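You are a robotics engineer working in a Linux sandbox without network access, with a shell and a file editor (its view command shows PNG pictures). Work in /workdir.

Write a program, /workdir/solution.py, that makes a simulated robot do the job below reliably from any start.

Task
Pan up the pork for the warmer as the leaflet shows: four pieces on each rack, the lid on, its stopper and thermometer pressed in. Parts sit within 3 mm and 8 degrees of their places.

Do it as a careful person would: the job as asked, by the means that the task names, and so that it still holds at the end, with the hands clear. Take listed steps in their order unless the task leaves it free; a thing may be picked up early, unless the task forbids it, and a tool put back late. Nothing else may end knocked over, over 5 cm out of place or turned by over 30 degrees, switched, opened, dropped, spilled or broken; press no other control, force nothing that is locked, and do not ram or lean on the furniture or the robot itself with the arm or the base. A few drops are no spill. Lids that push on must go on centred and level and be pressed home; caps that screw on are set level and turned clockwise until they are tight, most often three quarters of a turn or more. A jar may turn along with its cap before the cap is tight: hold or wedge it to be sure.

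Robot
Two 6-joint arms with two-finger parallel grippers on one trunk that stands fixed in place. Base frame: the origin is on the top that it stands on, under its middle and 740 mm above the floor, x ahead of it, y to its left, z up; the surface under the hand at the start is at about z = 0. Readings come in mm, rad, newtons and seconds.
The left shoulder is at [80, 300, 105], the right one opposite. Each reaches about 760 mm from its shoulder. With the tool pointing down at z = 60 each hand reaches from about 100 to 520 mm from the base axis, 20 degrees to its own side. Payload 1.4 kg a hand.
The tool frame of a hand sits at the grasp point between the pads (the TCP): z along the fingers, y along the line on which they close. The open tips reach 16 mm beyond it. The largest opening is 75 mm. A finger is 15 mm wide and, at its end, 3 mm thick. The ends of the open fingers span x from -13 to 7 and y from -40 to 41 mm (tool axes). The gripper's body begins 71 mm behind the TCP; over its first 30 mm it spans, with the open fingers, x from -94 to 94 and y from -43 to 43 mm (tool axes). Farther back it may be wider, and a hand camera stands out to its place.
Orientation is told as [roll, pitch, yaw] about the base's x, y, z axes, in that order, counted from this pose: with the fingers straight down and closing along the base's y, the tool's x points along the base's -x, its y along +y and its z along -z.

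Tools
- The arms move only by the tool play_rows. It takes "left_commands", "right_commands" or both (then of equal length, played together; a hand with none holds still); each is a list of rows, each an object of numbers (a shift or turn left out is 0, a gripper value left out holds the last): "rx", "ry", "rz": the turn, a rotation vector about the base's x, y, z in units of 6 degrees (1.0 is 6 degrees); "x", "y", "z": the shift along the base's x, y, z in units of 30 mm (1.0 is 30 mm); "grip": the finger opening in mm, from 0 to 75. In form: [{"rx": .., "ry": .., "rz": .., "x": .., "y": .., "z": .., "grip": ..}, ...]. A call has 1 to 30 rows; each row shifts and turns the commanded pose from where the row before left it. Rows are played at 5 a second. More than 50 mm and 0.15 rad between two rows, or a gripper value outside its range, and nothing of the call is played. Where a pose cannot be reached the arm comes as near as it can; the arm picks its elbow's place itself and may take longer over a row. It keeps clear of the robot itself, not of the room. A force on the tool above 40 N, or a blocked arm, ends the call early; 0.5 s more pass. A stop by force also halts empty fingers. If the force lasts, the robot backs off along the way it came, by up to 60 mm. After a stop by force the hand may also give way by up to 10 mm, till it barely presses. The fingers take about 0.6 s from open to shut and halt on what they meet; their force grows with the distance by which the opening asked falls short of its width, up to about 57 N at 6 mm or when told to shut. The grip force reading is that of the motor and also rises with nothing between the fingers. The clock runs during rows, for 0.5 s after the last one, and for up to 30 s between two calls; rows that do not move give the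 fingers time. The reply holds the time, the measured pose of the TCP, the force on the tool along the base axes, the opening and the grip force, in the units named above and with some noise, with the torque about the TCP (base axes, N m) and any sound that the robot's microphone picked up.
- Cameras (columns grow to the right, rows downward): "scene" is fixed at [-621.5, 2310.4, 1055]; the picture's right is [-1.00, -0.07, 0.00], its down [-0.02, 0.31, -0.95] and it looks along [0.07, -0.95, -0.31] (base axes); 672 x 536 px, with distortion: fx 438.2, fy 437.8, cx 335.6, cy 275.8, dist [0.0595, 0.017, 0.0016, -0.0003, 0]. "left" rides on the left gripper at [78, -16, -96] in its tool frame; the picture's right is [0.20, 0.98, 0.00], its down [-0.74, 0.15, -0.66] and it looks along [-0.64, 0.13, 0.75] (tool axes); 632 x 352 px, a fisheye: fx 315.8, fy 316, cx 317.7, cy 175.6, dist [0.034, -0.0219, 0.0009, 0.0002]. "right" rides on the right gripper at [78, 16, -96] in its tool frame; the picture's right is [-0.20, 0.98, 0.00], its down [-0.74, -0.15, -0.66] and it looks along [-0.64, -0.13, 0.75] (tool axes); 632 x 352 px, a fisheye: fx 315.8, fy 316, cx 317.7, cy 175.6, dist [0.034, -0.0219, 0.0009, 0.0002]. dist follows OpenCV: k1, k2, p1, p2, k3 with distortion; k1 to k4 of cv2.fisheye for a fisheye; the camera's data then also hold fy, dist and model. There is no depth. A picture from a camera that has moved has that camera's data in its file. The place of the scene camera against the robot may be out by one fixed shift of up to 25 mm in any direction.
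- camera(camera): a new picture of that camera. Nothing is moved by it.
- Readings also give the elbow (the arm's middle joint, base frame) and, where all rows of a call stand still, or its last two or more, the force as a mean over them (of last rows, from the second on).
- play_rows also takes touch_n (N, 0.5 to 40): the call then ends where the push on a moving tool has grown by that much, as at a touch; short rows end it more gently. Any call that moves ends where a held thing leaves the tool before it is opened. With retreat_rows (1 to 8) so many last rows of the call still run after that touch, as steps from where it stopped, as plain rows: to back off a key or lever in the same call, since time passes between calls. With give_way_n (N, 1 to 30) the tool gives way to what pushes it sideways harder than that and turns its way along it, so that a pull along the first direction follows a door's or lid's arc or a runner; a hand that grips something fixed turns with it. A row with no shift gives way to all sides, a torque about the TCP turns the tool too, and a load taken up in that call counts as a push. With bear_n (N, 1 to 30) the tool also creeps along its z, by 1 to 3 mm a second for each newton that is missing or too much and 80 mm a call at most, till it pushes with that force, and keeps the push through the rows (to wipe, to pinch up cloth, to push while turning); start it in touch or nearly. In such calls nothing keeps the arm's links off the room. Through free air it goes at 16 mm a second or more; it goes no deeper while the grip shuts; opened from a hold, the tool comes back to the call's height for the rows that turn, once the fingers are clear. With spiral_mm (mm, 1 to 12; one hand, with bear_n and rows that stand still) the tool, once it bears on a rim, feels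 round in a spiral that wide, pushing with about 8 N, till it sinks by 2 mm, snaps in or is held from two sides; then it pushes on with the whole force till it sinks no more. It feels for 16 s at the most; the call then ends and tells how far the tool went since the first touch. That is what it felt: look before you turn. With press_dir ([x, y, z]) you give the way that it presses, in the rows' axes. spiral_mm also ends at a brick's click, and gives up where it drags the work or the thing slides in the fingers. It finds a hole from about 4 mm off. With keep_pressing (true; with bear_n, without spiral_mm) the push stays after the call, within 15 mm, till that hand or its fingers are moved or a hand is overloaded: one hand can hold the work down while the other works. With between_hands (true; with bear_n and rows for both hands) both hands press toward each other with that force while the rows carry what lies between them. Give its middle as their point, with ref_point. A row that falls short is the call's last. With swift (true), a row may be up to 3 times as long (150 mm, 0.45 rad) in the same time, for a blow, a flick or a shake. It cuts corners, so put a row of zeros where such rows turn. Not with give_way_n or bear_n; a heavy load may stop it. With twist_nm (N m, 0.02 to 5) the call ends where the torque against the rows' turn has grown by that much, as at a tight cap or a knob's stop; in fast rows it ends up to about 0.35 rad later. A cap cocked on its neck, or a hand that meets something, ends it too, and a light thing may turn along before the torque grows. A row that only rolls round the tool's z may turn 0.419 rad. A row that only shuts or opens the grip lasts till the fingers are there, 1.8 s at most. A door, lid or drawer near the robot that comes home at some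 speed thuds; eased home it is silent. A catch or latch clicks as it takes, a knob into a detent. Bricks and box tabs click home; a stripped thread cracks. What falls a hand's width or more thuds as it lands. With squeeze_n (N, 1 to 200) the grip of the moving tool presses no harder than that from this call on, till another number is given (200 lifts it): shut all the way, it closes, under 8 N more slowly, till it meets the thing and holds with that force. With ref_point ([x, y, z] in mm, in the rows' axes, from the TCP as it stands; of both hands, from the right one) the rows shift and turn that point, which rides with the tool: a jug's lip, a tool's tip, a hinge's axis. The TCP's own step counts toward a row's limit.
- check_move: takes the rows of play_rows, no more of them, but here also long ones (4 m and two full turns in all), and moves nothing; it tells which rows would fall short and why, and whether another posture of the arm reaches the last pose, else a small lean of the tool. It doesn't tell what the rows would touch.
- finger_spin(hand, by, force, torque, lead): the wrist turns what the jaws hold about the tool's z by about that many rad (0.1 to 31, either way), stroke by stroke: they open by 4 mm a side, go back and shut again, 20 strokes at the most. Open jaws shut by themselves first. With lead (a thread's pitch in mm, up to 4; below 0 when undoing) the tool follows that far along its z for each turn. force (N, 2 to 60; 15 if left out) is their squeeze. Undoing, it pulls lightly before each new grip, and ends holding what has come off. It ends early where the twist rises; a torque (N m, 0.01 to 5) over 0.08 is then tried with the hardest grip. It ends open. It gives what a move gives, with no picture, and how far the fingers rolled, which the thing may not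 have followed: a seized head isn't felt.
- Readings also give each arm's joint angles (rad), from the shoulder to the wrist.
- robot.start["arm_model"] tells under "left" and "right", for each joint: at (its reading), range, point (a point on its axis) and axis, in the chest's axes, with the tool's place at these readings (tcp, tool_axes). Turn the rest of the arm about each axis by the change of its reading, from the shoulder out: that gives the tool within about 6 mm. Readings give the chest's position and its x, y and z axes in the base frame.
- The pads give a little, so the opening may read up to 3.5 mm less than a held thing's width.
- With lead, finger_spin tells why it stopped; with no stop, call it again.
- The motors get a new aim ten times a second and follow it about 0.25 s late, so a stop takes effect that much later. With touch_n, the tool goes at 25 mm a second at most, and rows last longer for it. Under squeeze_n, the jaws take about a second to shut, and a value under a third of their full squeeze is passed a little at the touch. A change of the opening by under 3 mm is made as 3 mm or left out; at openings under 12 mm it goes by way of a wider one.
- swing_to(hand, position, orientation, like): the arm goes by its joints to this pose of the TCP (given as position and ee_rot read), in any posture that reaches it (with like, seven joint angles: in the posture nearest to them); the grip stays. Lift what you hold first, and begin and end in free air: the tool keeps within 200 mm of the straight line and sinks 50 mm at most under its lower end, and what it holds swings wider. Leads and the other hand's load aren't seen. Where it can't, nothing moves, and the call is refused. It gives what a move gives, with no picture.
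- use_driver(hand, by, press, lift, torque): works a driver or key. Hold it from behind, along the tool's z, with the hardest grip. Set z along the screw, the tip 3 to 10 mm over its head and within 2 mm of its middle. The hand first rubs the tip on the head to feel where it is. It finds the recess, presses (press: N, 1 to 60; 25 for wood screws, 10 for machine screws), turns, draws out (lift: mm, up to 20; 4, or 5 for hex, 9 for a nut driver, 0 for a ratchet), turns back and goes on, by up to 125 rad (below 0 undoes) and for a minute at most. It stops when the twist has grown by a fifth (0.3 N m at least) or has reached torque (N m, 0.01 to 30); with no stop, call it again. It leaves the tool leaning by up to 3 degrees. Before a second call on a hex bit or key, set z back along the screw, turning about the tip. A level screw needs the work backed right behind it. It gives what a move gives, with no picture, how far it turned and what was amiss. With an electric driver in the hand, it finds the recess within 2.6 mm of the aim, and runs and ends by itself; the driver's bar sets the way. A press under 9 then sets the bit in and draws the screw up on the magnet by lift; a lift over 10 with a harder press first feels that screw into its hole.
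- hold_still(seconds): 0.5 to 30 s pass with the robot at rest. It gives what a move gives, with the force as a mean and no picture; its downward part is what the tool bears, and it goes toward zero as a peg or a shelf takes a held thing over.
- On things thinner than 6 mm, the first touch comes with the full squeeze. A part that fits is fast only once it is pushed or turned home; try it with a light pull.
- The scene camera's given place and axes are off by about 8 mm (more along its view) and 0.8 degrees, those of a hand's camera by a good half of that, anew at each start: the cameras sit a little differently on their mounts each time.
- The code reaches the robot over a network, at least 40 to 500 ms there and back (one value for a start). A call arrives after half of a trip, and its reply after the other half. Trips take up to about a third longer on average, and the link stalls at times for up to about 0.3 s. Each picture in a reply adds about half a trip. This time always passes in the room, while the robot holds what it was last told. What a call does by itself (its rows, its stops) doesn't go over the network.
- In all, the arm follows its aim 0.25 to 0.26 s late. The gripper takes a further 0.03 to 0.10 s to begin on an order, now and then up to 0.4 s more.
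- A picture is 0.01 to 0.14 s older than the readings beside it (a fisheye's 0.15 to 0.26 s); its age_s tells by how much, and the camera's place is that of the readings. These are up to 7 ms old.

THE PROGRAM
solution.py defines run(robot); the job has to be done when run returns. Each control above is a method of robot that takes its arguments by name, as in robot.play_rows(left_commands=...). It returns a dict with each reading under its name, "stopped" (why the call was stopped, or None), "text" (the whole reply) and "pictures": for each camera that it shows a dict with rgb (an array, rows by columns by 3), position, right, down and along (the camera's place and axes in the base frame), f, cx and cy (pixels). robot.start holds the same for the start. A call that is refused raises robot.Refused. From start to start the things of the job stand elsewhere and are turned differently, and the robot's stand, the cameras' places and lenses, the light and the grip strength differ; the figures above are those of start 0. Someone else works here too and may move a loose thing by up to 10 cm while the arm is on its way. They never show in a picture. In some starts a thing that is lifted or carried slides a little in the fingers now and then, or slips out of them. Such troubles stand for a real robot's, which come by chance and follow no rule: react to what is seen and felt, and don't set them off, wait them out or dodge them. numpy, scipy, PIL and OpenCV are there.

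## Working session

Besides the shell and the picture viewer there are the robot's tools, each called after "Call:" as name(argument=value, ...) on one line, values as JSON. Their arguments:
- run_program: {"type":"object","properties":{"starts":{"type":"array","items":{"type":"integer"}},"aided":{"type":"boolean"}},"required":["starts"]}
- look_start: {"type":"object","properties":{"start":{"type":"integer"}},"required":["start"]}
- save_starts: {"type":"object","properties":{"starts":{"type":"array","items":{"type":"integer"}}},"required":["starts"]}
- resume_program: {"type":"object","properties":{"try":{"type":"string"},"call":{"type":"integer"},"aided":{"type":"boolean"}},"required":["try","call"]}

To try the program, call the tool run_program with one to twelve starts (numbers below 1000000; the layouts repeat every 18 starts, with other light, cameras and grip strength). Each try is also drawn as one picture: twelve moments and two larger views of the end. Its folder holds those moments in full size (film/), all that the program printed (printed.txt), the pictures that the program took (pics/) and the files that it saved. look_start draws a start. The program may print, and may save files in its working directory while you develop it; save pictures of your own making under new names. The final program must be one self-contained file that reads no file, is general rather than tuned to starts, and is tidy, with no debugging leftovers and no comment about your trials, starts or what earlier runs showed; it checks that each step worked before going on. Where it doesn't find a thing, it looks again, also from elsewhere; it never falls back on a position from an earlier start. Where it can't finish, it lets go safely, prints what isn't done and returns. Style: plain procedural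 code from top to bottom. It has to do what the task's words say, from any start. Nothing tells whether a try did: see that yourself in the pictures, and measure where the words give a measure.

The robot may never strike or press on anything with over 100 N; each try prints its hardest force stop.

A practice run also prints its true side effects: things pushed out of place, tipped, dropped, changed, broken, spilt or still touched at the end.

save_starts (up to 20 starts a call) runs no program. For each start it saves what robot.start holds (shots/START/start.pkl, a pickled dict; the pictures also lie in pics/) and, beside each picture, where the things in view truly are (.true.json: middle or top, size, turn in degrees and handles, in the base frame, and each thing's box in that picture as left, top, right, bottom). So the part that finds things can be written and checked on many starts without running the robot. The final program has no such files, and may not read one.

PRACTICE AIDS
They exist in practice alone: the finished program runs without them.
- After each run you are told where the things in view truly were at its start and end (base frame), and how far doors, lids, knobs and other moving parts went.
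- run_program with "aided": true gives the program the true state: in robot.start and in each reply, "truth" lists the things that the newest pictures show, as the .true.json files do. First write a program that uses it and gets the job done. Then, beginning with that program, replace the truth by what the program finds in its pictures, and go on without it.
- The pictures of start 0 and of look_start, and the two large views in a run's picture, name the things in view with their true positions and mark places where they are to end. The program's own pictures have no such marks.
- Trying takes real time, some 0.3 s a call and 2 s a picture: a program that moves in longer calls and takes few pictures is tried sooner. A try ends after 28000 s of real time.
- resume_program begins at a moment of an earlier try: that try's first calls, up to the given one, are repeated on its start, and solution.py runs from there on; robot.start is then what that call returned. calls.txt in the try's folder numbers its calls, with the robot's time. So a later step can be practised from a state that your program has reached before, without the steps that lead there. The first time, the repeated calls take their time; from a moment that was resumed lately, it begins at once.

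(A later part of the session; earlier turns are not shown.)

```bash
cd /workdir; wc -l src/*.py; cat src/a_base.py src/b_models.py
```

```text
  179 src/a_base.py
  140 src/b_models.py
  169 src/c_fit.py
   72 src/d_search.py
  273 src/e_filter.py
  124 src/f_find.py
  122 src/g_space.py
  133 src/h_move.py
  234 src/i_look.py
  201 src/j_plan.py
  176 src/k_handle.py
   92 src/l_job.py
 1915 total
"""Pan up the pork: two racks with four pieces each, then the lid, its stopper and its thermometer.

Lengths are in mm and poses are 4 x 4 matrices in the frame of the table.  The hand cameras fit
models of the parts; one Kalman filter holds the poses of the parts and the errors of both arms.
"""
import re
from contextlib import suppress
from itertools import chain, islice, product

import cv2
import numpy as np
from scipy.sparse.csgraph import dijkstra
from scipy.spatial.transform import Rotation


class Record:
    """A bag of named values."""

    def __init__(self, **values):
        vars(self).update(values)


class Setback(Exception):
    """A step went wrong in a way that a fresh look and another try may mend."""


# ------------------------------------------------------------------ poses

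UP = np.array([0.0, 0.0, 1.0])
DEG = np.pi / 180


def shift(x=0.0, y=0.0, z=0.0):
    pose = np.eye(4)
    pose[:3, 3] = x, y, z
    return pose


def turn(axis, angle):
    """Rotation about axis 0, 1 or 2; an array of angles gives a stack of poses."""
    angle = np.asarray(angle, float)
    pose = np.zeros(angle.shape + (4, 4))
    i, j = (axis + 1) % 3, (axis + 2) % 3
    pose[..., axis, axis] = pose[..., 3, 3] = 1
    pose[..., i, i] = pose[..., j, j] = np.cos(angle)
    pose[..., j, i] = np.sin(angle)
    pose[..., i, j] = -np.sin(angle)
    return pose


def inverse(pose):
    return np.linalg.inv(pose)


def carry(pose, points):
    return points @ np.swapaxes(pose[..., :3, :3], -1, -2) + pose[..., None, :3, 3]


def nudge(pose, step):
    """Shift a pose by step[:3] and turn it about its own origin by the rotation vector step[3:]."""
    moved = pose.copy()
    moved[:3, :3] = cv2.Rodrigues(np.array(step[3:], float))[0] @ pose[:3, :3]
    moved[:3, 3] += step[:3]
    return moved


def difference(pose, origin):
    """The step that nudges origin to pose."""
    rotation = Rotation.from_matrix(pose[:3, :3] @ origin[:3, :3].T)
    return np.r_[pose[:3, 3] - origin[:3, 3], rotation.as_rotvec()]


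def heading(pose):
    return np.arctan2(pose[1, 0], pose[0, 0])


def length(vectors):
    return np.sqrt(np.sum(np.square(vectors), axis=-1))


def unit(vectors):
    return vectors / (length(vectors)[..., None] + 1e-9)


# ------------------------------------------------------------------ arms

SIDE = {"left": 1.0, "right": -1.0}
JOINT_LOW = np.array([-2.583, -1.536, 0.40, -1.536, 0.25, -2.059])
JOINT_HIGH = np.array([3.019, 2.059, 3.054, 1.536, 2.89, 2.059])
UPPER_ARM, FOREARM, ELBOW_BEND = 264.0, np.hypot(60, 245), np.arctan2(60, 245)
TCP_FROM_WRIST = np.array([44.0, 0.0, 166.3])
FINGERS_DOWN = turn(1, np.pi)


def mount(hand):
    return shift(60, 300 * SIDE[hand], 105)


def links(hand, joints):
    """Frames of the six links and of the tool, for one set of joint angles or a stack of them."""
    side, q = SIDE[hand], np.moveaxis(np.asarray(joints, float), -1, 0)
    frames = [mount(hand) @ turn(2, -side * q[0])]
    for step in (shift(20) @ turn(1, q[1]), shift(z=UPPER_ARM) @ turn(1, q[2]),
                 shift(-60, 0, 245) @ turn(1, q[3]), shift(z=74) @ turn(0, side * (np.pi / 2 - q[4])),
                 turn(2, -side * q[5]), shift(*TCP_FROM_WRIST)):
        frames.append(frames[-1] @ step)
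    return np.stack(frames, -3)


def solve_joints(hand, tool):
    """Joint angles for tool poses; NaN where the wrist is out of reach."""
    side = SIDE[hand]
    wrist = tool[..., :3, 3] - tool[..., :3, :3] @ TCP_FROM_WRIST - mount(hand)[:3, 3]
    azimuth = np.arctan2(wrist[..., 1], wrist[..., 0])
    local = turn(2, -azimuth) @ tool
    pitch = np.arctan2(local[..., 0, 2], local[..., 2, 2]) % (2 * np.pi)
    swing = np.arcsin(np.clip(-local[..., 1, 2], -1, 1))
    rest = turn(0, -swing) @ turn(1, -pitch) @ local
    out = np.hypot(wrist[..., 0], wrist[..., 1]) - 20 - 74 * np.sin(pitch)
    rise = wrist[..., 2] - 74 * np.cos(pitch)
    cosine = (out ** 2 + rise ** 2 - UPPER_ARM ** 2 - FOREARM ** 2) / (2 * UPPER_ARM * FOREARM)
    bend = np.arccos(np.where(np.abs(cosine) < 1, cosine, np.nan))
    shoulder = np.arctan2(out, rise) - np.arctan2(FOREARM * np.sin(bend), UPPER_ARM + FOREARM * np.cos(bend))
    elbow = bend + ELBOW_BEND
    return np.stack([-side * azimuth, shoulder, elbow, pitch - shoulder - elbow, np.pi / 2 - side * swing,
                     -side * np.arctan2(rest[..., 1, 0], rest[..., 0, 0])], -1)


def joint_room(joints):
    """Angle left to the nearest joint limit; negative where there is no solution."""
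    return np.nan_to_num(np.minimum(joints - JOINT_LOW, JOINT_HIGH - joints).min(-1), nan=-1.0)


def joint_axes(hand, frames):
    side = SIDE[hand]
    return np.stack([frames[..., link, :3, axis] * sign for link, (axis, sign) in
                     enumerate([(2, -side), (1, 1), (1, 1), (1, 1), (0, -side), (2, -side)])], -2)


def weight_torques(hand, frames, load=0.0):
    """Torque in N m that the arm's own weight and a load in kg put on each joint."""
    origins = frames[..., :3, 3]
    along = frames[..., 6, :3, 2]
    masses = [(1, 1.47, (origins[..., 1, :] + origins[..., 2, :]) / 2),
              (2, 0.98, (origins[..., 2, :] + origins[..., 3, :]) / 2),
              (3, 0.46, (origins[..., 3, :] + origins[..., 4, :]) / 2),
              (4, 0.35, origins[..., 4, :] + 10 * along),
              (5, 0.60, origins[..., 4, :] + 80 * along), (5, load, origins[..., 6, :])]
    axes, torques = joint_axes(hand, frames), np.zeros(frames.shape[:-3] + (6,))
    for link, mass, centre in masses:
        lever = centre[..., None, :] - origins[..., :link + 1, :]
        torques[..., :link + 1] += 9.81e-3 * mass * (lever[..., 0] * axes[..., :link + 1, 1]
                                                     - lever[..., 1] * axes[..., :link + 1, 0])
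    return torques


# ------------------------------------------------------------------ cameras

FOCAL, CENTRE = np.array([315.8, 316.0]), np.array([317.7, 175.6])
DISTORTION = (0.034, -0.0219, 0.0009, 0.0002)
WIDTH, HEIGHT = 632, 352


def camera_mount(hand):
    side = SIDE[hand]
    axes = [[0.2028 * side, 0.9792, 0], [-0.7386, 0.1529 * side, -0.6566], [-0.643, 0.1332 * side, 0.7542]]
    pose = shift(78, -16.2 * side, -96.3)
    pose[:3, :3] = Rotation.from_matrix(np.transpose(axes)).as_matrix()
    return pose


def project(points):
    """Pixels of points given in the frame of a hand camera."""
    radius = np.hypot(points[..., 0], points[..., 1]) + 1e-9
    angle = np.minimum(np.arctan2(radius, points[..., 2]), 1.5)
    bent = angle * np.polyval(DISTORTION[::-1] + (1.0,), angle ** 2)
    return CENTRE + FOCAL * points[..., :2] * (bent / radius)[..., None]


# ------------------------------------------------------------------ models of the things

GREY, MEAT, RED, BLUE, MOTTLE = range(5)


def strip(corners, spacing, radius=0.0, bright=0, face=(0, 0), up=UP, channel=GREY):
    """Edge samples along a polyline.

    A row holds the point, the tangent, the brighter side, the direction that it shows to, the radius
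    if it is a bright bar, and the picture channel.  Sides count outward from a counterclockwise loop.
    """
    corners = np.array(corners, float)
    steps = np.diff(corners, axis=0)
    ends = np.r_[0, np.cumsum(length(steps))]
    count = max(round(ends[-1] / spacing), 1)
    places = (np.arange(count) + 0.5) * ends[-1] / count
    index = np.searchsorted(ends, places) - 1
    tangents = unit(steps[index])
    outward = unit(np.cross(tangents, up))
    return np.column_stack([corners[index] + (places - ends[index])[:, None] * tangents, tangents, bright * outward,
                            face[0] * outward + face[1] * np.array(up), np.full(count, radius), np.full(count, channel)])


def loop(half_x, half_y, corner, z, x=0.0, y=0.0):
    """A closed counterclockwise rectangle with round corners."""
    arcs = []
    for quarter, signs in enumerate([(1, 1), (-1, 1), (-1, -1), (1, -1)]):
        angles = (quarter + np.linspace(0, 1, 7)) * np.pi / 2
        centre = np.multiply(signs, (half_x - corner, half_y - corner)) + (x, y)
        arcs.append(np.c_[centre + corner * np.c_[np.cos(angles), np.sin(angles)], np.full(7, z)])
    return np.vstack(arcs + [arcs[0][:1]])


def ring(radius, z, x=0.0, y=0.0):
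    return loop(radius, radius, radius, z, x, y)


def slab(half_x, half_y, corner, low, high, x=0.0, y=0.0, wall=np.inf):
    """An upright solid over a rounded rectangle; hollow if a wall thickness is given."""
    return np.array([x, y, (low + high) / 2, half_x - corner, half_y - corner, (high - low) / 2, corner, wall])


def distance_to(solids, points, beyond):
    """Signed distance from points to the nearest of the (pose, slabs) solids, exact up to beyond."""
    flat = points.reshape(-1, 3)
    nearest = np.full(len(flat), beyond + 1.0)
    for pose, slabs in solids:
        local = (flat - pose[:3, 3]) @ pose[:3, :3]
        size = slabs[:, 3:6] + slabs[:, 6:7] * [1, 1, 0] + beyond
        close = np.all((local > (slabs[:, :3] - size).min(0)) & (local < (slabs[:, :3] + size).max(0)), 1)
        if close.any():
            x, y, z = np.moveaxis(np.abs(local[close, None] - slabs[:, :3]) - slabs[:, 3:6], -1, 0)
            side = np.hypot(np.maximum(x, 0), np.maximum(y, 0)) + np.minimum(np.maximum(x, y), 0) - slabs[:, 6]
            side = np.maximum(side, -side - slabs[:, 7])
            gap = np.hypot(np.maximum(side, 0), np.maximum(z, 0)) + np.minimum(np.maximum(side, z), 0)
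            nearest[close] = np.minimum(nearest[close], gap.min(1))
    return nearest.reshape(points.shape[:-1])


def model(name, slabs, edges=(), bodies=(), **options):
    """A kind of thing; its origin lies on the surface that it stands on.

    slabs fill its volume, edges are its visible lines, and bodies are convex parts known by their outline.
    sketch, if given, stands in for both in the search.  twins are the moves after which it looks much the same.
    """
    traits = dict(channel=GREY, roughness=0.3, spacing=3.0, needed=0.45, period=np.pi, opaque=True, mass=0.02,
                  sketch=[], twins=[])
    return Record(name=name, slabs=np.array(slabs), edges=np.vstack([np.zeros((0, 14)), *edges]), bodies=list(bodies),
                  **{**traits, **options})


def rack_model(name, deck, half_width):
    """Wires along x at the height deck, raised cross bars, a tab in the middle and four legs."""
    bars = (-133.6, -73.5, 73.5, 133.6)
    edges = [strip([(-128, y, deck), (128, y, deck)], 8 if abs(y) == 60 else 24, 1.2) for y in range(-60, 61, 12)]
    edges += [strip([(x, -56, deck + 6.9), (x, 56, deck + 6.9)], 4, 1.5) for x in bars]
    edges += [strip([(0, -22, deck + 32.3), (0, 22, deck + 32.3)], 4, 2)]
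    slabs = [slab(136, 62, 0, deck - 2, deck + 1.5), slab(2, 25, 0, deck, deck + 33)]
    slabs += [slab(1.5, 62, 0, deck, deck + 8.5, x) for x in bars]
    slabs += [slab(2, 2, 0, 0, deck, x, y) for x in (-116, 116) for y in (2 - half_width, half_width - 2)]
    return model(name, slabs, edges, mass=0.15, twins=[shift(y=12 * wires) for wires in (-3, -2, -1, 1, 2, 3)])


def lathe(*profile):
    """Corners of a round convex body from (radius, z) pairs."""
    return np.vstack([ring(radius, z) for radius, z in profile])


def skin(profile, spacing):
    """Samples all over a loaf that is given by the half length, half width and height of its contours."""
    parts = []
    for low, high in zip(profile, profile[1:]):
        _, out, up = high - low
        count = round(np.hypot(out, up) / spacing)
        for x, y, z in low + np.outer(np.arange(count) + 0.5, high - low) / count:
            parts.append(strip(loop(x, y, y, z), spacing, face=unit(np.array([up, -out]))))
    return np.vstack(parts)


PAN_FLOOR, LOW_DECK, TALL_DECK, GRATE_TOP = 4.0, 7.9, 60.4, 18.0
GROMMET_X, GROMMET_Z, HANDLE_Z = 73.5, 78.5, 105.0
PORK_BOX, PORK_AXIS = np.array([104.0, 46.0]), 21.0
PORK_PROFILE = np.array([(30, 1, 0), (41, 12, 0.3), (46, 17, 2.5), (50.3, 19.5, 10), (50.4, 20.5, 20), (44, 17.5, 32),
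                         (33, 10.5, 38.6), (23, 0.5, 40)])
PAN = model("pan", [slab(158, 92, 39, 55, 60, wall=9), slab(151, 86, 34, 0, 55, wall=5), slab(145, 80, 30, 0, PAN_FLOOR)],
            [strip(loop(149.3, 83, 31, 59.8), 7, bright=1), strip(loop(157.6, 91.9, 39.7, 59.3), 7),
             strip(loop(146.6, 81.4, 29.6, 2.2), 7, bright=1, face=(1, -0.25))], needed=0.4)
LOW_RACK = rack_model("low rack", LOW_DECK, 62.5)
TALL_RACK = rack_model("tall rack", TALL_DECK, 76)
LID = model("lid", [slab(157, 91, 39, 0, 8), slab(148, 82, 30, 8, 40), slab(145, 79, 27, 40, 68), slab(137, 71, 20, 68, 76),
                    slab(40, 6, 6, 99, 112), slab(6, 6, 6, 76, 99, -34), slab(6, 6, 6, 76, 99, 34)],
            [strip([(-24, 0, HANDLE_Z), (24, 0, HANDLE_Z)], 3, 6)]
            + [strip(ring(8, 80.2, x), 3, bright=-1, face=(1, 0.1)) for x in (-34, 34)]
            + [strip(ring(radius, z, side * GROMMET_X), spacing, bright=bright) for side, radius, z, spacing, bright in
               ((-1, 11.3, GROMMET_Z, 3, -1), (-1, 6, 77.2, 2.4, 1), (1, 9.1, GROMMET_Z, 3, -1), (1, 2.6, 77.2, 1.6, 1))],
            [loop(157, 91.2, 39.5, 5.5),
             np.vstack([loop(144.6 + more, 78.7 + more, 27 + more, z) for more, z in ((3.9, 7), (0, 59), (-2.8, 65.7), (-14, 74.7))])],
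            sketch=[strip(loop(157, 91.2, 39.5, 5.5), 16), strip(loop(142, 76, 24, 66), 24), strip([(-30, 0, HANDLE_Z), (30, 0, HANDLE_Z)], 2, 6)]
            + [strip(ring(10, GROMMET_Z, x), 3, bright=-1) for x in (-GROMMET_X, GROMMET_X)], 
            twins=[turn(2, np.pi)], spacing=7.0, needed=0.4, mass=0.45)
GRATE = model("grate", [slab(152, 140, 4, 0, 13.5), slab(152, 128, 0, 13.5, GRATE_TOP)],
              [strip([(-146, y, 17), (146, y, 17)], 20, 1.5) for y in np.linspace(-126.4, 126.4, 15)]
              + [strip(loop(151, 137.4, 4, 11.4), 8)], needed=0.35, opaque=False)
PORK = model("pork", [slab(50, 21.5, 20, 0, 28), slab(44, 16, 15, 28, 40)],
             bodies=[np.vstack([loop(x, y, y, z) for x, y, z in PORK_PROFILE[2:-1]])], skin=skin(PORK_PROFILE, 2.5),
             channel=MEAT, roughness=2.0, spacing=4.0, needed=0.4, mass=0.1)
STOPPER = model("stopper", [slab(5.3, 5.3, 5.3, 0, 8), slab(13, 13, 13, 8, 12), slab(8.5, 8.5, 8.5, 12, 28.5)],
                bodies=[lathe((4.7, 0), (5.4, 1), (5.4, 7.9)), lathe((13, 7.9), (13, 10.9), (7.7, 13)),
                        lathe((7.7, 13), (8.7, 25.9), (7.3, 27.9))], channel=RED, spacing=1.5, period=0.0)
THERMOMETER = model("thermometer", [slab(2.2, 2.2, 2.2, 0, 21.5), slab(7.5, 7.5, 7.5, 21.5, 25.5), slab(21, 21, 21, 25.5, 38)],
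                    [strip(ring(19.1, 37.7), 1.2, bright=-1, face=(-1, 0.2)), strip(ring(21, 35.6), 2.5, bright=-1, face=(1, -0.5))],
                    [lathe((2.2, 0), (2.2, 22)), lathe((7.5, 21.5), (7.5, 26)), lathe((19.7, 25.5), (21, 27.6), (21, 35.5), (19.1, 37.7))],
                    spacing=5.0, period=0.0)
HOLDER = model("holder", [slab(60, 22, 0, 0, 30), slab(81, 11, 0, 0, 5)],
               bodies=[np.vstack([loop(58.5, 20.5, 0, z) for z in (0, 30)])], channel=BLUE, roughness=1.0, needed=0.35)
LEAFLET = model("leaflet", [slab(212, 96 - z / 4, 0, z, z + 45, y=z / 4) for z in range(0, 265, 45)],
                [strip([(-210, -94, 3), (210, -94, 3), (210, 42, 265), (-210, 42, 265), (-210, -94, 3)], 12,
                       bright=-1, up=(0, -0.89, 0.46))], roughness=2.0, needed=0.35, period=2 * np.pi)
```

```bash
cd /workdir; cat src/j_plan.py
```

```text
# ------------------------------------------------------------------ grasps and plans

BACKED_OFF = shift(15, 0, -65)
FIRST_LIFT, MOST_SAG = 45.0, 41.0
RELAY_COSTS = {"stopper": 4.0, "thermometer": 12.0}
PARKED_ARM = np.array([slab(125, 125, 125, 0, 350)])


def grasp_family(points, tip_depth, opening, pitches, tilts=(0, 1, 1), yaws=(0,), leeway=0):
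    """Grasps round each (x, z, cost) point of a thing, which the finger tips pass by tip_depth.

    The hand pitches about the line on which it closes and tilts across it; both are given in
    degrees as the largest angle, the step, and the angle that counts as one unit of cost.
    Gaps may be leeway mm tighter than usual.
    """
    poses, costs = [], []
    for (x, z, cost), yaw, pitch, tilt in product(points, yaws, *(np.arange(-most, most + 1, step) for most, step, _ in (pitches, tilts))):
        beyond = np.clip((tip_depth - 6 * abs(np.sin(pitch * DEG))) / np.cos(pitch * DEG), 3.5, 14)
        poses.append(shift(x, 0, z) @ turn(2, yaw * DEG) @ turn(0, tilt * DEG) @ turn(1, pitch * DEG) @ FINGERS_DOWN @ shift(z=beyond - 16))
        costs.append(cost + (pitch / pitches[2]) ** 2 + abs(tilt) / tilts[2])
    return Record(poses=np.array(poses), costs=np.array(costs), opening=opening, leeway=leeway)


def set_handling(kind, *families, width, alike=2, squeeze=200, sway=12 * DEG, engages=8, press=0):
    """How a kind is held, the usual grasps first; it is alike in so many headings and bears a tilt of sway on the way."""
    vars(kind).update(families=families, width=width, turns=turn(2, np.arange(alike) * 2 * np.pi / alike), squeeze=squeeze,
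                      sway=sway, engages=engages, press=press)


set_handling(PORK, grasp_family([(0, 20, 0)], 10.5, 56, (50, 10, 40), (10, 10, 8)),
             grasp_family([(0, 20, 4), (0, 26, 4.5), (0, 30, 6), (-15, 26, 6), (15, 26, 6)], 10.5, 50, (50, 10, 40), (30, 10, 12)),
             width=42, squeeze=25, sway=np.pi)
TIPPING = grasp_family([(0, PORK_AXIS, 0)], 5, 55, (30, 10, 25), (45, 5, 60), leeway=1.5)
set_handling(LOW_RACK, grasp_family([(0, LOW_DECK + 22, 0)], 12, 36, (48, 8, 40), yaws=[90]), width=4)
set_handling(TALL_RACK, grasp_family([(0, TALL_DECK + 22, 0)], 12, 36, (48, 8, 40), yaws=[90]), width=4)
set_handling(LID, grasp_family([(0, HANDLE_Z, 0)], 14, 44, (49, 7, 50), (49, 7, 60), yaws=[0, 180]), width=12, alike=1, engages=14)
set_handling(STOPPER, grasp_family([(0, 21, 0)], 7, 31, (56, 4, 30)), width=16, alike=36, sway=np.pi, engages=12, press=22)
set_handling(THERMOMETER, grasp_family([(0, 32, 0), (0, 35, 1)], 5, 58, (56, 4, 40)),
             grasp_family([(0, 32, 4)], 7, 58, (56, 4, 40), (32, 8, 8)), width=42, alike=36, sway=np.pi, engages=25, press=18)


def pose_of(place):
    return place.parent.pose @ place.offset if place.parent else place.offset


def stroke_costs(arm, strokes, around, opening, wanted, leeway):
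    """What tight joints and tight gaps make strokes of four tool poses cost; infinite where they can't be made."""
    costs = np.full(wanted.shape, np.inf)
    joints = joints_for(arm, strokes[wanted])
    room, gap = joint_room(joints).min(1), np.zeros(len(joints))
    reached = room > 0.05 - leeway / 100
    gap[reached] = clearance(arm, joints[reached].reshape(-1, 6), around, opening).reshape(-1, 4).min(1) + leeway
    costs[wanted] = np.where(gap > 0.5, 4 * np.maximum(0.25 - room, 0) + 0.15 * np.maximum(7 - gap, 0), np.inf)
    return costs


def stroke(pose, step):
    return np.array([nudge(pose, share * step) for share in np.linspace(0, 1, 4)])


def force_costs(arm, tools, push, opening):
    """What a push, or a pull if negative, costs: the more the wrist yields the more, and much if it can't be commanded."""
    joints = joints_for(arm, tools)
    aims = braced(arm, joints, push + weight(arm))
    here, there = (links(arm.hand, angles)[..., 6, :3, 3] for angles in (joints, aims))
    possible = can_be_commanded(arm, aims, opening) & (there[..., 2] - here[..., 2] < MOST_SAG)
    return 3 * length(aims - joints) + 5 * ~possible


def access(world, arm, thing, pose, family, rise=None):
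    """Per grasp, the best way to have a hand at a thing with this pose and to get both away from there.

    With a rise the thing must go straight up by so much; without, it may also come toward the arm.
    Where the wrist can't keep it level that high, it may tip a little on the way.
    """
    kind, around = thing.kind, obstacles(world, thing) + [(mount(other_arm(world, arm).hand), PARKED_ARM)]
    turns, grasps, leeway = kind.turns, family.poses, family.leeway
    tools = pose @ turns[:, None] @ grasps
    balls = hand_balls(arm, family.opening)
    fits = (distance_to([(shift(), kind.slabs)], carry(grasps, balls[:, 1:4]), 20) > balls[:, 4] - 3 * leeway).all(1)
    backing = tools[:, :, None] @ stroke(shift(), difference(BACKED_OFF, shift()))
    costs = stroke_costs(arm, backing, around, family.opening, np.tile(fits, (len(turns), 1)), leeway)
    reached, push = np.isfinite(costs), kind.press if rise and kind.press else -9.81 * kind.mass
    costs[reached] += 2 * like_failures(arm, tools[reached]) + force_costs(arm, tools[reached], push, kind.width)
    lifts, lift_costs = np.zeros(costs.shape + (4, 4)), np.full(costs.shape, np.inf)
    inward, points = unit((mount(arm.hand) - pose)[:3, 3] * [1, 1, 0]), hull(kind)
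    for slant, tip in [(0, 0), (0, 7), (0, 12)] if rise else [(0, 0), (0.4, 0), (0.9, 0)]:
        poses = stroke(pose, np.r_[(rise or FIRST_LIFT) * (UP * (1 + tip / 60) + slant * inward), tip * DEG * np.cross(UP, inward)])
        if slant == 0 or distance_to(around, carry(poses[1:], points), 4).min() > 3:
            wanted, lift = np.isfinite(costs) & np.isinf(lift_costs), poses @ inverse(pose)
            lifts[wanted] = lift[-1]
            lift_costs[wanted] = stroke_costs(arm, lift @ tools[:, :, None], around, kind.width, wanted, leeway)[wanted] + slant + tip / 4
    best = (costs + lift_costs).argmin(0), np.arange(len(grasps))
    return Record(family=family, costs=(costs + lift_costs)[best], turns=turns[best[0]], lifts=lifts[best],
                  joints=np.nan_to_num(solve_joints(arm.hand, tools[best])))


def transfer(arm, thing, place, taking, giving):
    family = taking.family
    costs = family.costs + taking.costs + giving.costs + np.sum((giving.joints - taking.joints)[:, 3:] ** 2, 1) / 12
    best = costs.argmin()
    return Record(arm=arm, thing=thing, place=place, cost=costs[best], lift=taking.lifts[best], opening=family.opening,
                  grasp=taking.turns[best] @ family.poses[best], roll=np.eye(4))


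def is_possible(way):
    return np.isfinite(way.costs).any()


def loose(world, kind):
    return [thing for thing in world.things if thing.kind is kind and not thing.place and thing.pose is not None]


def cheapest(plans):
    return min(plans, key=lambda plan: plan.cost)


def free_spots(world, thing):
    """Places on the grate or the table where a thing would lie free, those between the arms first."""
    grate = next(other for other in world.things if other.kind is GRATE)
    around, points = obstacles(world, thing), hull(thing.kind)
    draws = world.random.uniform((90, -300, 0), (560, 620, np.pi), (3000, 3))
    for x, y, yaw in draws[np.argsort(np.hypot(draws[:, 0] - 280, draws[:, 1]) * world.random.uniform(1, 3, len(draws)))]:
        pose = shift(x, y) @ turn(2, yaw)
        footprint = carry(pose, points)
        on_grate = thing.kind is PORK and np.all(np.abs(carry(inverse(grate.pose), footprint)[:, :2]) < (146, 128))
        on_table = np.all((footprint[:, :2] > world.table[0]) & (footprint[:, :2] < world.table[1]))
        others = [solid for solid in around if solid is not TABLE and not (on_grate and solid[1] is GRATE.slabs)]
        pose[2, 3] = GRATE_TOP if on_grate else 0
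        if on_table and distance_to(others, carry(pose, points), 16).min() > 15:
            yield Record(kind=thing.kind, parent=None, offset=pose, rise=None)


def relays(world, thing, places, family, roll=np.eye(4)):
    """Plans that bring a thing to a free spot from which an arm can take it on to one of the places, and undo a roll."""
    arms, plans = list(world.arms.values()), []
    taking = {arm: access(world, arm, thing, thing.pose @ roll, family) for arm in arms}
    takers = [arm for arm in arms if is_possible(taking[arm])]
    for later in thing.kind.families:
        giving = {(arm, place): access(world, arm, thing, pose_of(place), later, place.rise) for arm in arms for place in places}
        if any(map(is_possible, giving.values())):
            break
    for spot in islice(free_spots(world, thing), 60 if takers else 0):
        there = {arm: access(world, arm, thing, spot.offset, later) for arm in arms}
        onward = cheapest(transfer(arm, thing, place, there[arm], giving[arm, place]) for arm in arms for place in places)
        if np.isfinite(onward.cost):
            spot.offset[2, 3] += 8 * (family is TIPPING)
            plan = cheapest(transfer(arm, thing, spot, taking[arm], there[arm] if family is later
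                                     else access(world, arm, thing, spot.offset, family)) for arm in takers)
            plan.cost = RELAY_COSTS.get(thing.kind.name, 2.5) + plan.cost / 3 + onward.cost + 0.5 * (spot.offset[2, 3] < GRATE_TOP)
            plan.grasp, plan.roll = roll @ plan.grasp, roll
            plans += [plan] * int(np.isfinite(plan.cost))
        if len(plans) == 10:
            break
    return plans


def choose_transfer(world, things, places):
    """The best way to get one of these things to one of these places, or to a spot on the way there."""
    kind, arms, plans = things[0].kind, list(world.arms.values()), []
    for family in kind.families:
        taking = {(arm, thing): access(world, arm, thing, thing.pose, family) for arm in arms for thing in things}
        giving = {(arm, place): access(world, arm, things[0], pose_of(place), family, place.rise) for arm in arms for place in places}
        plans += [transfer(arm, thing, place, taking[arm, thing], giving[arm, place]) for arm in arms for thing in things for place in places]
        if cheapest(plans).cost > RELAY_COSTS.get(kind.name, 2.5) + 1:
            easiest = min(things, key=lambda thing: min((family.costs + taking[arm, thing].costs).min() for arm in arms))
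            plans += relays(world, easiest, places, family)
        if cheapest(plans).cost < 6.5:
            break
    return cheapest(plans)


def clearing(world, thing):
    """Plans that take the loose part which lies closest to a thing out of the way."""
    points = carry(thing.pose, hull(thing.kind))
    gaps = {(other, place): distance_to(solids([other]), points, 80).min() for step in world.steps for place in step[:1]
            for other in loose(world, place.kind) if other is not thing}
    return [plan for other, place in sorted(gaps, key=gaps.get)[:1] if gaps[other, place] < 80
            for plan in relays(world, other, [place], other.kind.families[0])]


def tipping(world, thing, places, angle):
    """Plans that turn a piece back about its length by this angle."""
    return relays(world, thing, places, TIPPING, shift(z=PORK_AXIS) @ turn(0, angle) @ shift(z=-PORK_AXIS))


def choose_lid_heading(world, places):
    """The lid fits either way round: take the way in which it and then its fittings are easiest to put on."""
    seat, costs = places[0], []
    for offset in (seat.offset, seat.offset @ turn(2, np.pi)):
        memory, seat.offset, total = remember(world), offset, 0.0
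        for place in places:
            for thing in loose(world, place.kind):
                total += min(choose_transfer(world, [thing], [place]).cost, 30)
                thing.pose = pose_of(place)
        recall(world, memory)
        costs.append(total)
    if costs[0] < costs[1]:
        seat.offset = seat.offset @ turn(2, np.pi)
```

```bash
cd /workdir; cat src/k_handle.py src/l_job.py
```

```text
# ------------------------------------------------------------------ taking and setting down

SET_DOWN = np.array([2.5, 2.5, 2.0, 1.5 * DEG, 1.5 * DEG, 3 * DEG])


def goal_of(thing, place):
    """Of the poses that are right at a place, the one that heads most nearly as the thing does."""
    goals = pose_of(place) @ thing.kind.turns
    return goals[np.argmax(goals[:, :3, 0] @ thing.pose[:3, 0])]


def misfit(thing):
    """How far a thing is from its place: sideways, in height and in angle."""
    step = difference(thing.pose, goal_of(thing, thing.place))
    return np.array([length(step[:2]), abs(step[2]), length(step[3:5] if thing.kind.period == 0 else step[3:])])


def grasp(world, plan):
    """Close the fingers on a thing and take up its weight; false if it was not where the plan had it."""
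    arm, thing, planned = plan.arm, plan.thing, plan.thing.pose
    kind = thing.kind
    make_room(world, arm)
    travel(world, arm, joints_for(arm, planned @ plan.grasp @ BACKED_OFF), plan.opening)
    loosen(world, thing, WANDER * 2)
    look(world, arm, thing)
    if not thing.seen:
        raise Setback(f"the {kind.name} is not seen before the hand")
    change = difference(thing.pose @ plan.grasp, planned @ plan.grasp)
    if not thing.checked or length(change[:3]) > 9 or length(change[3:]) > 10 * DEG:
        return False
    slide(world, arm, thing.pose @ plan.grasp @ shift(0, 0, -30))
    slide(world, arm, thing.pose @ plan.grasp, 8, touch_n=20)
    if is_exact(kind):
        look(world, arm)
    if not thing.checked or not settle(world, arm, thing.pose @ plan.grasp, 1.2):
        raise Setback(f"the fingers did not get round the {kind.name}")
    grip(world, arm, 0, kind.squeeze)
    if not -5 < arm.opening - kind.width < 6:
        raise Setback(f"the fingers closed to {arm.opening:.0f} mm on the {kind.name}")
    miss = difference(inverse(tool_pose(arm)) @ thing.pose @ plan.grasp, np.eye(4))
    thing.grip = thing.first_grip = nudge(np.eye(4), miss * [1, 0, 1, 0, 1, 0]) @ inverse(plan.grasp) @ plan.roll
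    move(world, thing, tool_pose(arm) @ thing.grip)
    if kind is PORK and not note_mottle(world, arm, thing):
        raise Setback("the pork is not seen between the fingers")
    arm.held, thing.place = thing, None
    take_weight(world, arm)
    return True


def bring(world, arm, place, opening):
    """Carry the held thing to above a place, and on if the place is seen to have moved."""
    thing = arm.held
    for _ in range(3):
        expected = pose_of(place)
        way = access(world, arm, thing, expected, Record(poses=inverse(thing.grip)[None], opening=opening, leeway=4), place.rise)
        if not is_possible(way):
            raise Setback(f"the {thing.kind.name} can't be set down as it is held")
        travel(world, arm, joints_for(arm, way.lifts[0] @ expected @ way.turns[0] @ inverse(thing.grip)))
        look(world, arm, place.parent if place.parent and place.parent.kind in (PAN, LID) else None)
        if length(pose_of(place)[:3, 3] - expected[:3, 3]) < 10:
            return settle(world, arm, way.lifts[0] @ goal_of(thing, place) @ inverse(thing.grip), 2.5)
    raise Setback(f"the place of the {thing.kind.name} keeps moving")


def lower(world, arm, place):
    """Lower the held thing onto a place, or press it in."""
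    thing, kind = arm.held, arm.held.kind

    def tool_at(height):
        return shift(z=height) @ goal_of(thing, place) @ inverse(thing.grip)

    slide(world, arm, tool_at(kind.engages), 10, touch_n=20)
    look(world, arm)
    if not settle(world, arm, tool_at(kind.engages)):
        raise Setback(f"the {kind.name} meets something above its place")
    slide(world, arm, tool_at(1), 5)
    if not (kind.press and place.parent):
        settle(world, arm, tool_at(1))
    elif thing.pose[2, 3] - pose_of(place)[2, 3] > 14:
        raise Setback(f"the {kind.name} missed its hole")
    else:
        thing.snapped = press(world, arm, 1.5 * kind.press)


def back_off(world, arm):
    """Draw the hand back from its work, as far as the arm can."""
    tool = tool_pose(arm)
    with suppress(Setback):
        slide(world, arm, tool @ shift(0, 0, -25), 10)
        slide(world, arm, tool @ BACKED_OFF)


def release(world, arm, place, opening):
    """Let go of the held thing at a place, draw back and look at it."""
    thing, arm.held = arm.held, None
    forget(world, thing, shift(*thing.pose[:2, 3], pose_of(place)[2, 3]) @ turn(2, heading(thing.pose)), SET_DOWN)
    thing.place = place if place.parent else None
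    grip(world, arm, opening)
    back_off(world, arm)
    look(world, arm, thing)


def still_holds(world, arm):
    note(world, world.robot.hold_still(seconds=0.5))
    return arm.held and -5 < arm.opening - arm.held.kind.width < 6


def set_down(world, plan, close_by):
    """Put the held thing at its place or, if that fails, at some free spot."""
    arm, thing = plan.arm, plan.thing
    for place in chain([plan.place] * 3, islice(free_spots(world, thing), 30)):
        before = tool_pose(arm)
        try:
            if not close_by:
                bring(world, arm, place, plan.opening)
            lower(world, arm, place)
        except Setback as setback:
            print("setback:", setback)
            close_by = False
            if not still_holds(world, arm):
                raise
            if length((tool_pose(arm) - before)[:3, 3]) > 3:
                arm.failures.append(tool_pose(arm))
                with suppress(Setback):
                    slide(world, arm, shift(z=30) @ tool_pose(arm))
        else:
            return release(world, arm, place, plan.opening)
    raise Setback(f"no spot for the {thing.kind.name}")


def carry_out(world, plan):
    """Take a thing to a place; one that is nearly there is only lifted a little."""
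    arm, thing = plan.arm, plan.thing
    close_by = thing.place is plan.place and np.all(misfit(thing) < (10, 8, 12 * DEG))
    if grasp(world, plan):
        thing.corrections += close_by
        if not close_by:
            slide(world, arm, plan.lift @ tool_pose(arm), 12)
        set_down(world, plan, close_by)
        if not thing.seen:
            inspect(world, thing)


def touch_down(world, arm):
    """Lower the hand until what it holds rests on something."""
    with suppress(Setback):
        while settle(world, arm, shift(z=-12) @ tool_pose(arm), 4):
            pass


def recover(world, plan):
    """Let go after a setback, draw the hand back and find the thing again."""
    arm, thing = plan.arm, plan.thing
    arm.failures.append(tool_pose(arm))
    if arm.held:
        if still_holds(world, arm):
            touch_down(world, arm)
        arm.held = None
        forget(world, thing, shift(*thing.pose[:2, 3]) @ turn(2, heading(thing.pose)), NEAR)
    if thing.pose is not None:
        with suppress(Setback):
            grip(world, arm, plan.opening)
        if distance_to(obstacles(world), tool_pose(arm)[None, :3, 3], 30)[0] < 30:
            back_off(world, arm)
        loosen(world, thing, SET_DOWN)
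        inspect(world, thing)


def attempt(world, plan):
    try:
        carry_out(world, plan)
    except Setback as setback:
        print("setback:", setback)
        recover(world, plan)


# ------------------------------------------------------------------ the job

LID_SEAT = 55.0
SLOTS = (-104.7, -40.0, 40.0, 104.7)
GOOD_ENOUGH = np.array([2.0, 3.0, 5 * DEG])


def steps_of_the_leaflet(world):
    """The places to fill, step by step."""
    pan, low_rack, tall_rack, lid = (next(thing for thing in world.things if thing.kind is kind)
                                     for kind in (PAN, LOW_RACK, TALL_RACK, LID))

    def place(kind, parent, offset, rise):
        return Record(kind=kind, parent=parent, offset=offset, rise=rise)

    def slots(rack, deck, rise):
        return [place(PORK, rack, shift(x, 0, deck + 1.2) @ turn(2, np.pi / 2), rise) for x in SLOTS]

    return [[place(LOW_RACK, pan, shift(z=PAN_FLOOR), 78)], slots(low_rack, LOW_DECK, 65),
            [place(TALL_RACK, pan, shift(z=PAN_FLOOR), 78)], slots(tall_rack, TALL_DECK, 52),
            [place(LID, pan, shift(z=LID_SEAT), 50)],
            [place(STOPPER, lid, shift(-GROMMET_X, 0, GROMMET_Z - 7.9), 30)],
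            [place(THERMOMETER, lid, shift(GROMMET_X, 0, GROMMET_Z - 21.5), 40)]]


def is_off(thing):
    """Whether a placed thing should be taken again; what has snapped in is not."""
    if thing.kind.press:
        return thing.checked and not thing.snapped and (thing.corrections < 2 or misfit(thing)[1] > 2)
    return thing.checked and np.any(misfit(thing) > GOOD_ENOUGH * (3 if thing.corrections > 2 else 1))


def next_plan(world, things, places):
    """A transfer of one of these things or, if none can be had as it lies, of something that is in the way."""
    for choice in ([thing for thing in things if thing.checked], things):
        plan = choose_transfer(world, choice, places) if choice else None
        if plan and np.isfinite(plan.cost):
            return plan
    unchecked = [thing for thing in things if not thing.checked]
    if unchecked:
        return Record(thing=unchecked[0])
    return min(clearing(world, things[0]), key=lambda plan: plan.cost, default=None)


def fill(world, places):
    """Put a thing at each place, inspect them all and correct those that are off."""
    kind, parent = places[0].kind, places[0].parent
    for _ in range(12 + 8 * len(places)):
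        placed = [thing for thing in world.things if thing.place in places]
        empty = [place for place in places if place not in [thing.place for thing in placed]]
        off, unchecked = [thing for thing in placed if is_off(thing)], [thing for thing in placed if not thing.checked]
        try:
            if parent.pose is None or (empty and not loose(world, kind)):
                find_missing(world, tour(world, 0.1))
            elif off or empty:
                plan = next_plan(world, *((off[:1], [off[0].place]) if off else (loose(world, kind), empty)))
                if plan is None:
                    return False
                attempt(world, plan) if plan.thing.checked else inspect(world, plan.thing)
            elif unchecked:
                inspect(world, unchecked[0])
            else:
                return True
        except Setback as setback:
            print("setback:", setback)
    return False


def assemble(world):
    """Follow the leaflet; gives the steps that are not done."""
    world.steps = steps = steps_of_the_leaflet(world)
    for number, places in enumerate(steps):
        if places[0].kind is LID:
            choose_lid_heading(world, [step[0] for step in steps[number:]])
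        if not fill(world, places):
            return steps[number:]
        if places[0].kind in (TALL_RACK, LID):
            for thing in world.things:
                thing.covered = thing.place is not None and thing.place not in places
    lid_place = steps[-1][0].parent.place
    steps[-1][0].parent.checked = False
    return [] if fill(world, [lid_place]) else [[lid_place]]


def run(robot):
    world = new_world(robot)
    survey(world)
    for places in assemble(world):
        print(f"not done: {places[0].kind.name} on the {places[0].parent.kind.name}")
    for arm in world.arms.values():
        with suppress(Setback):
            make_room(world, arm)
```

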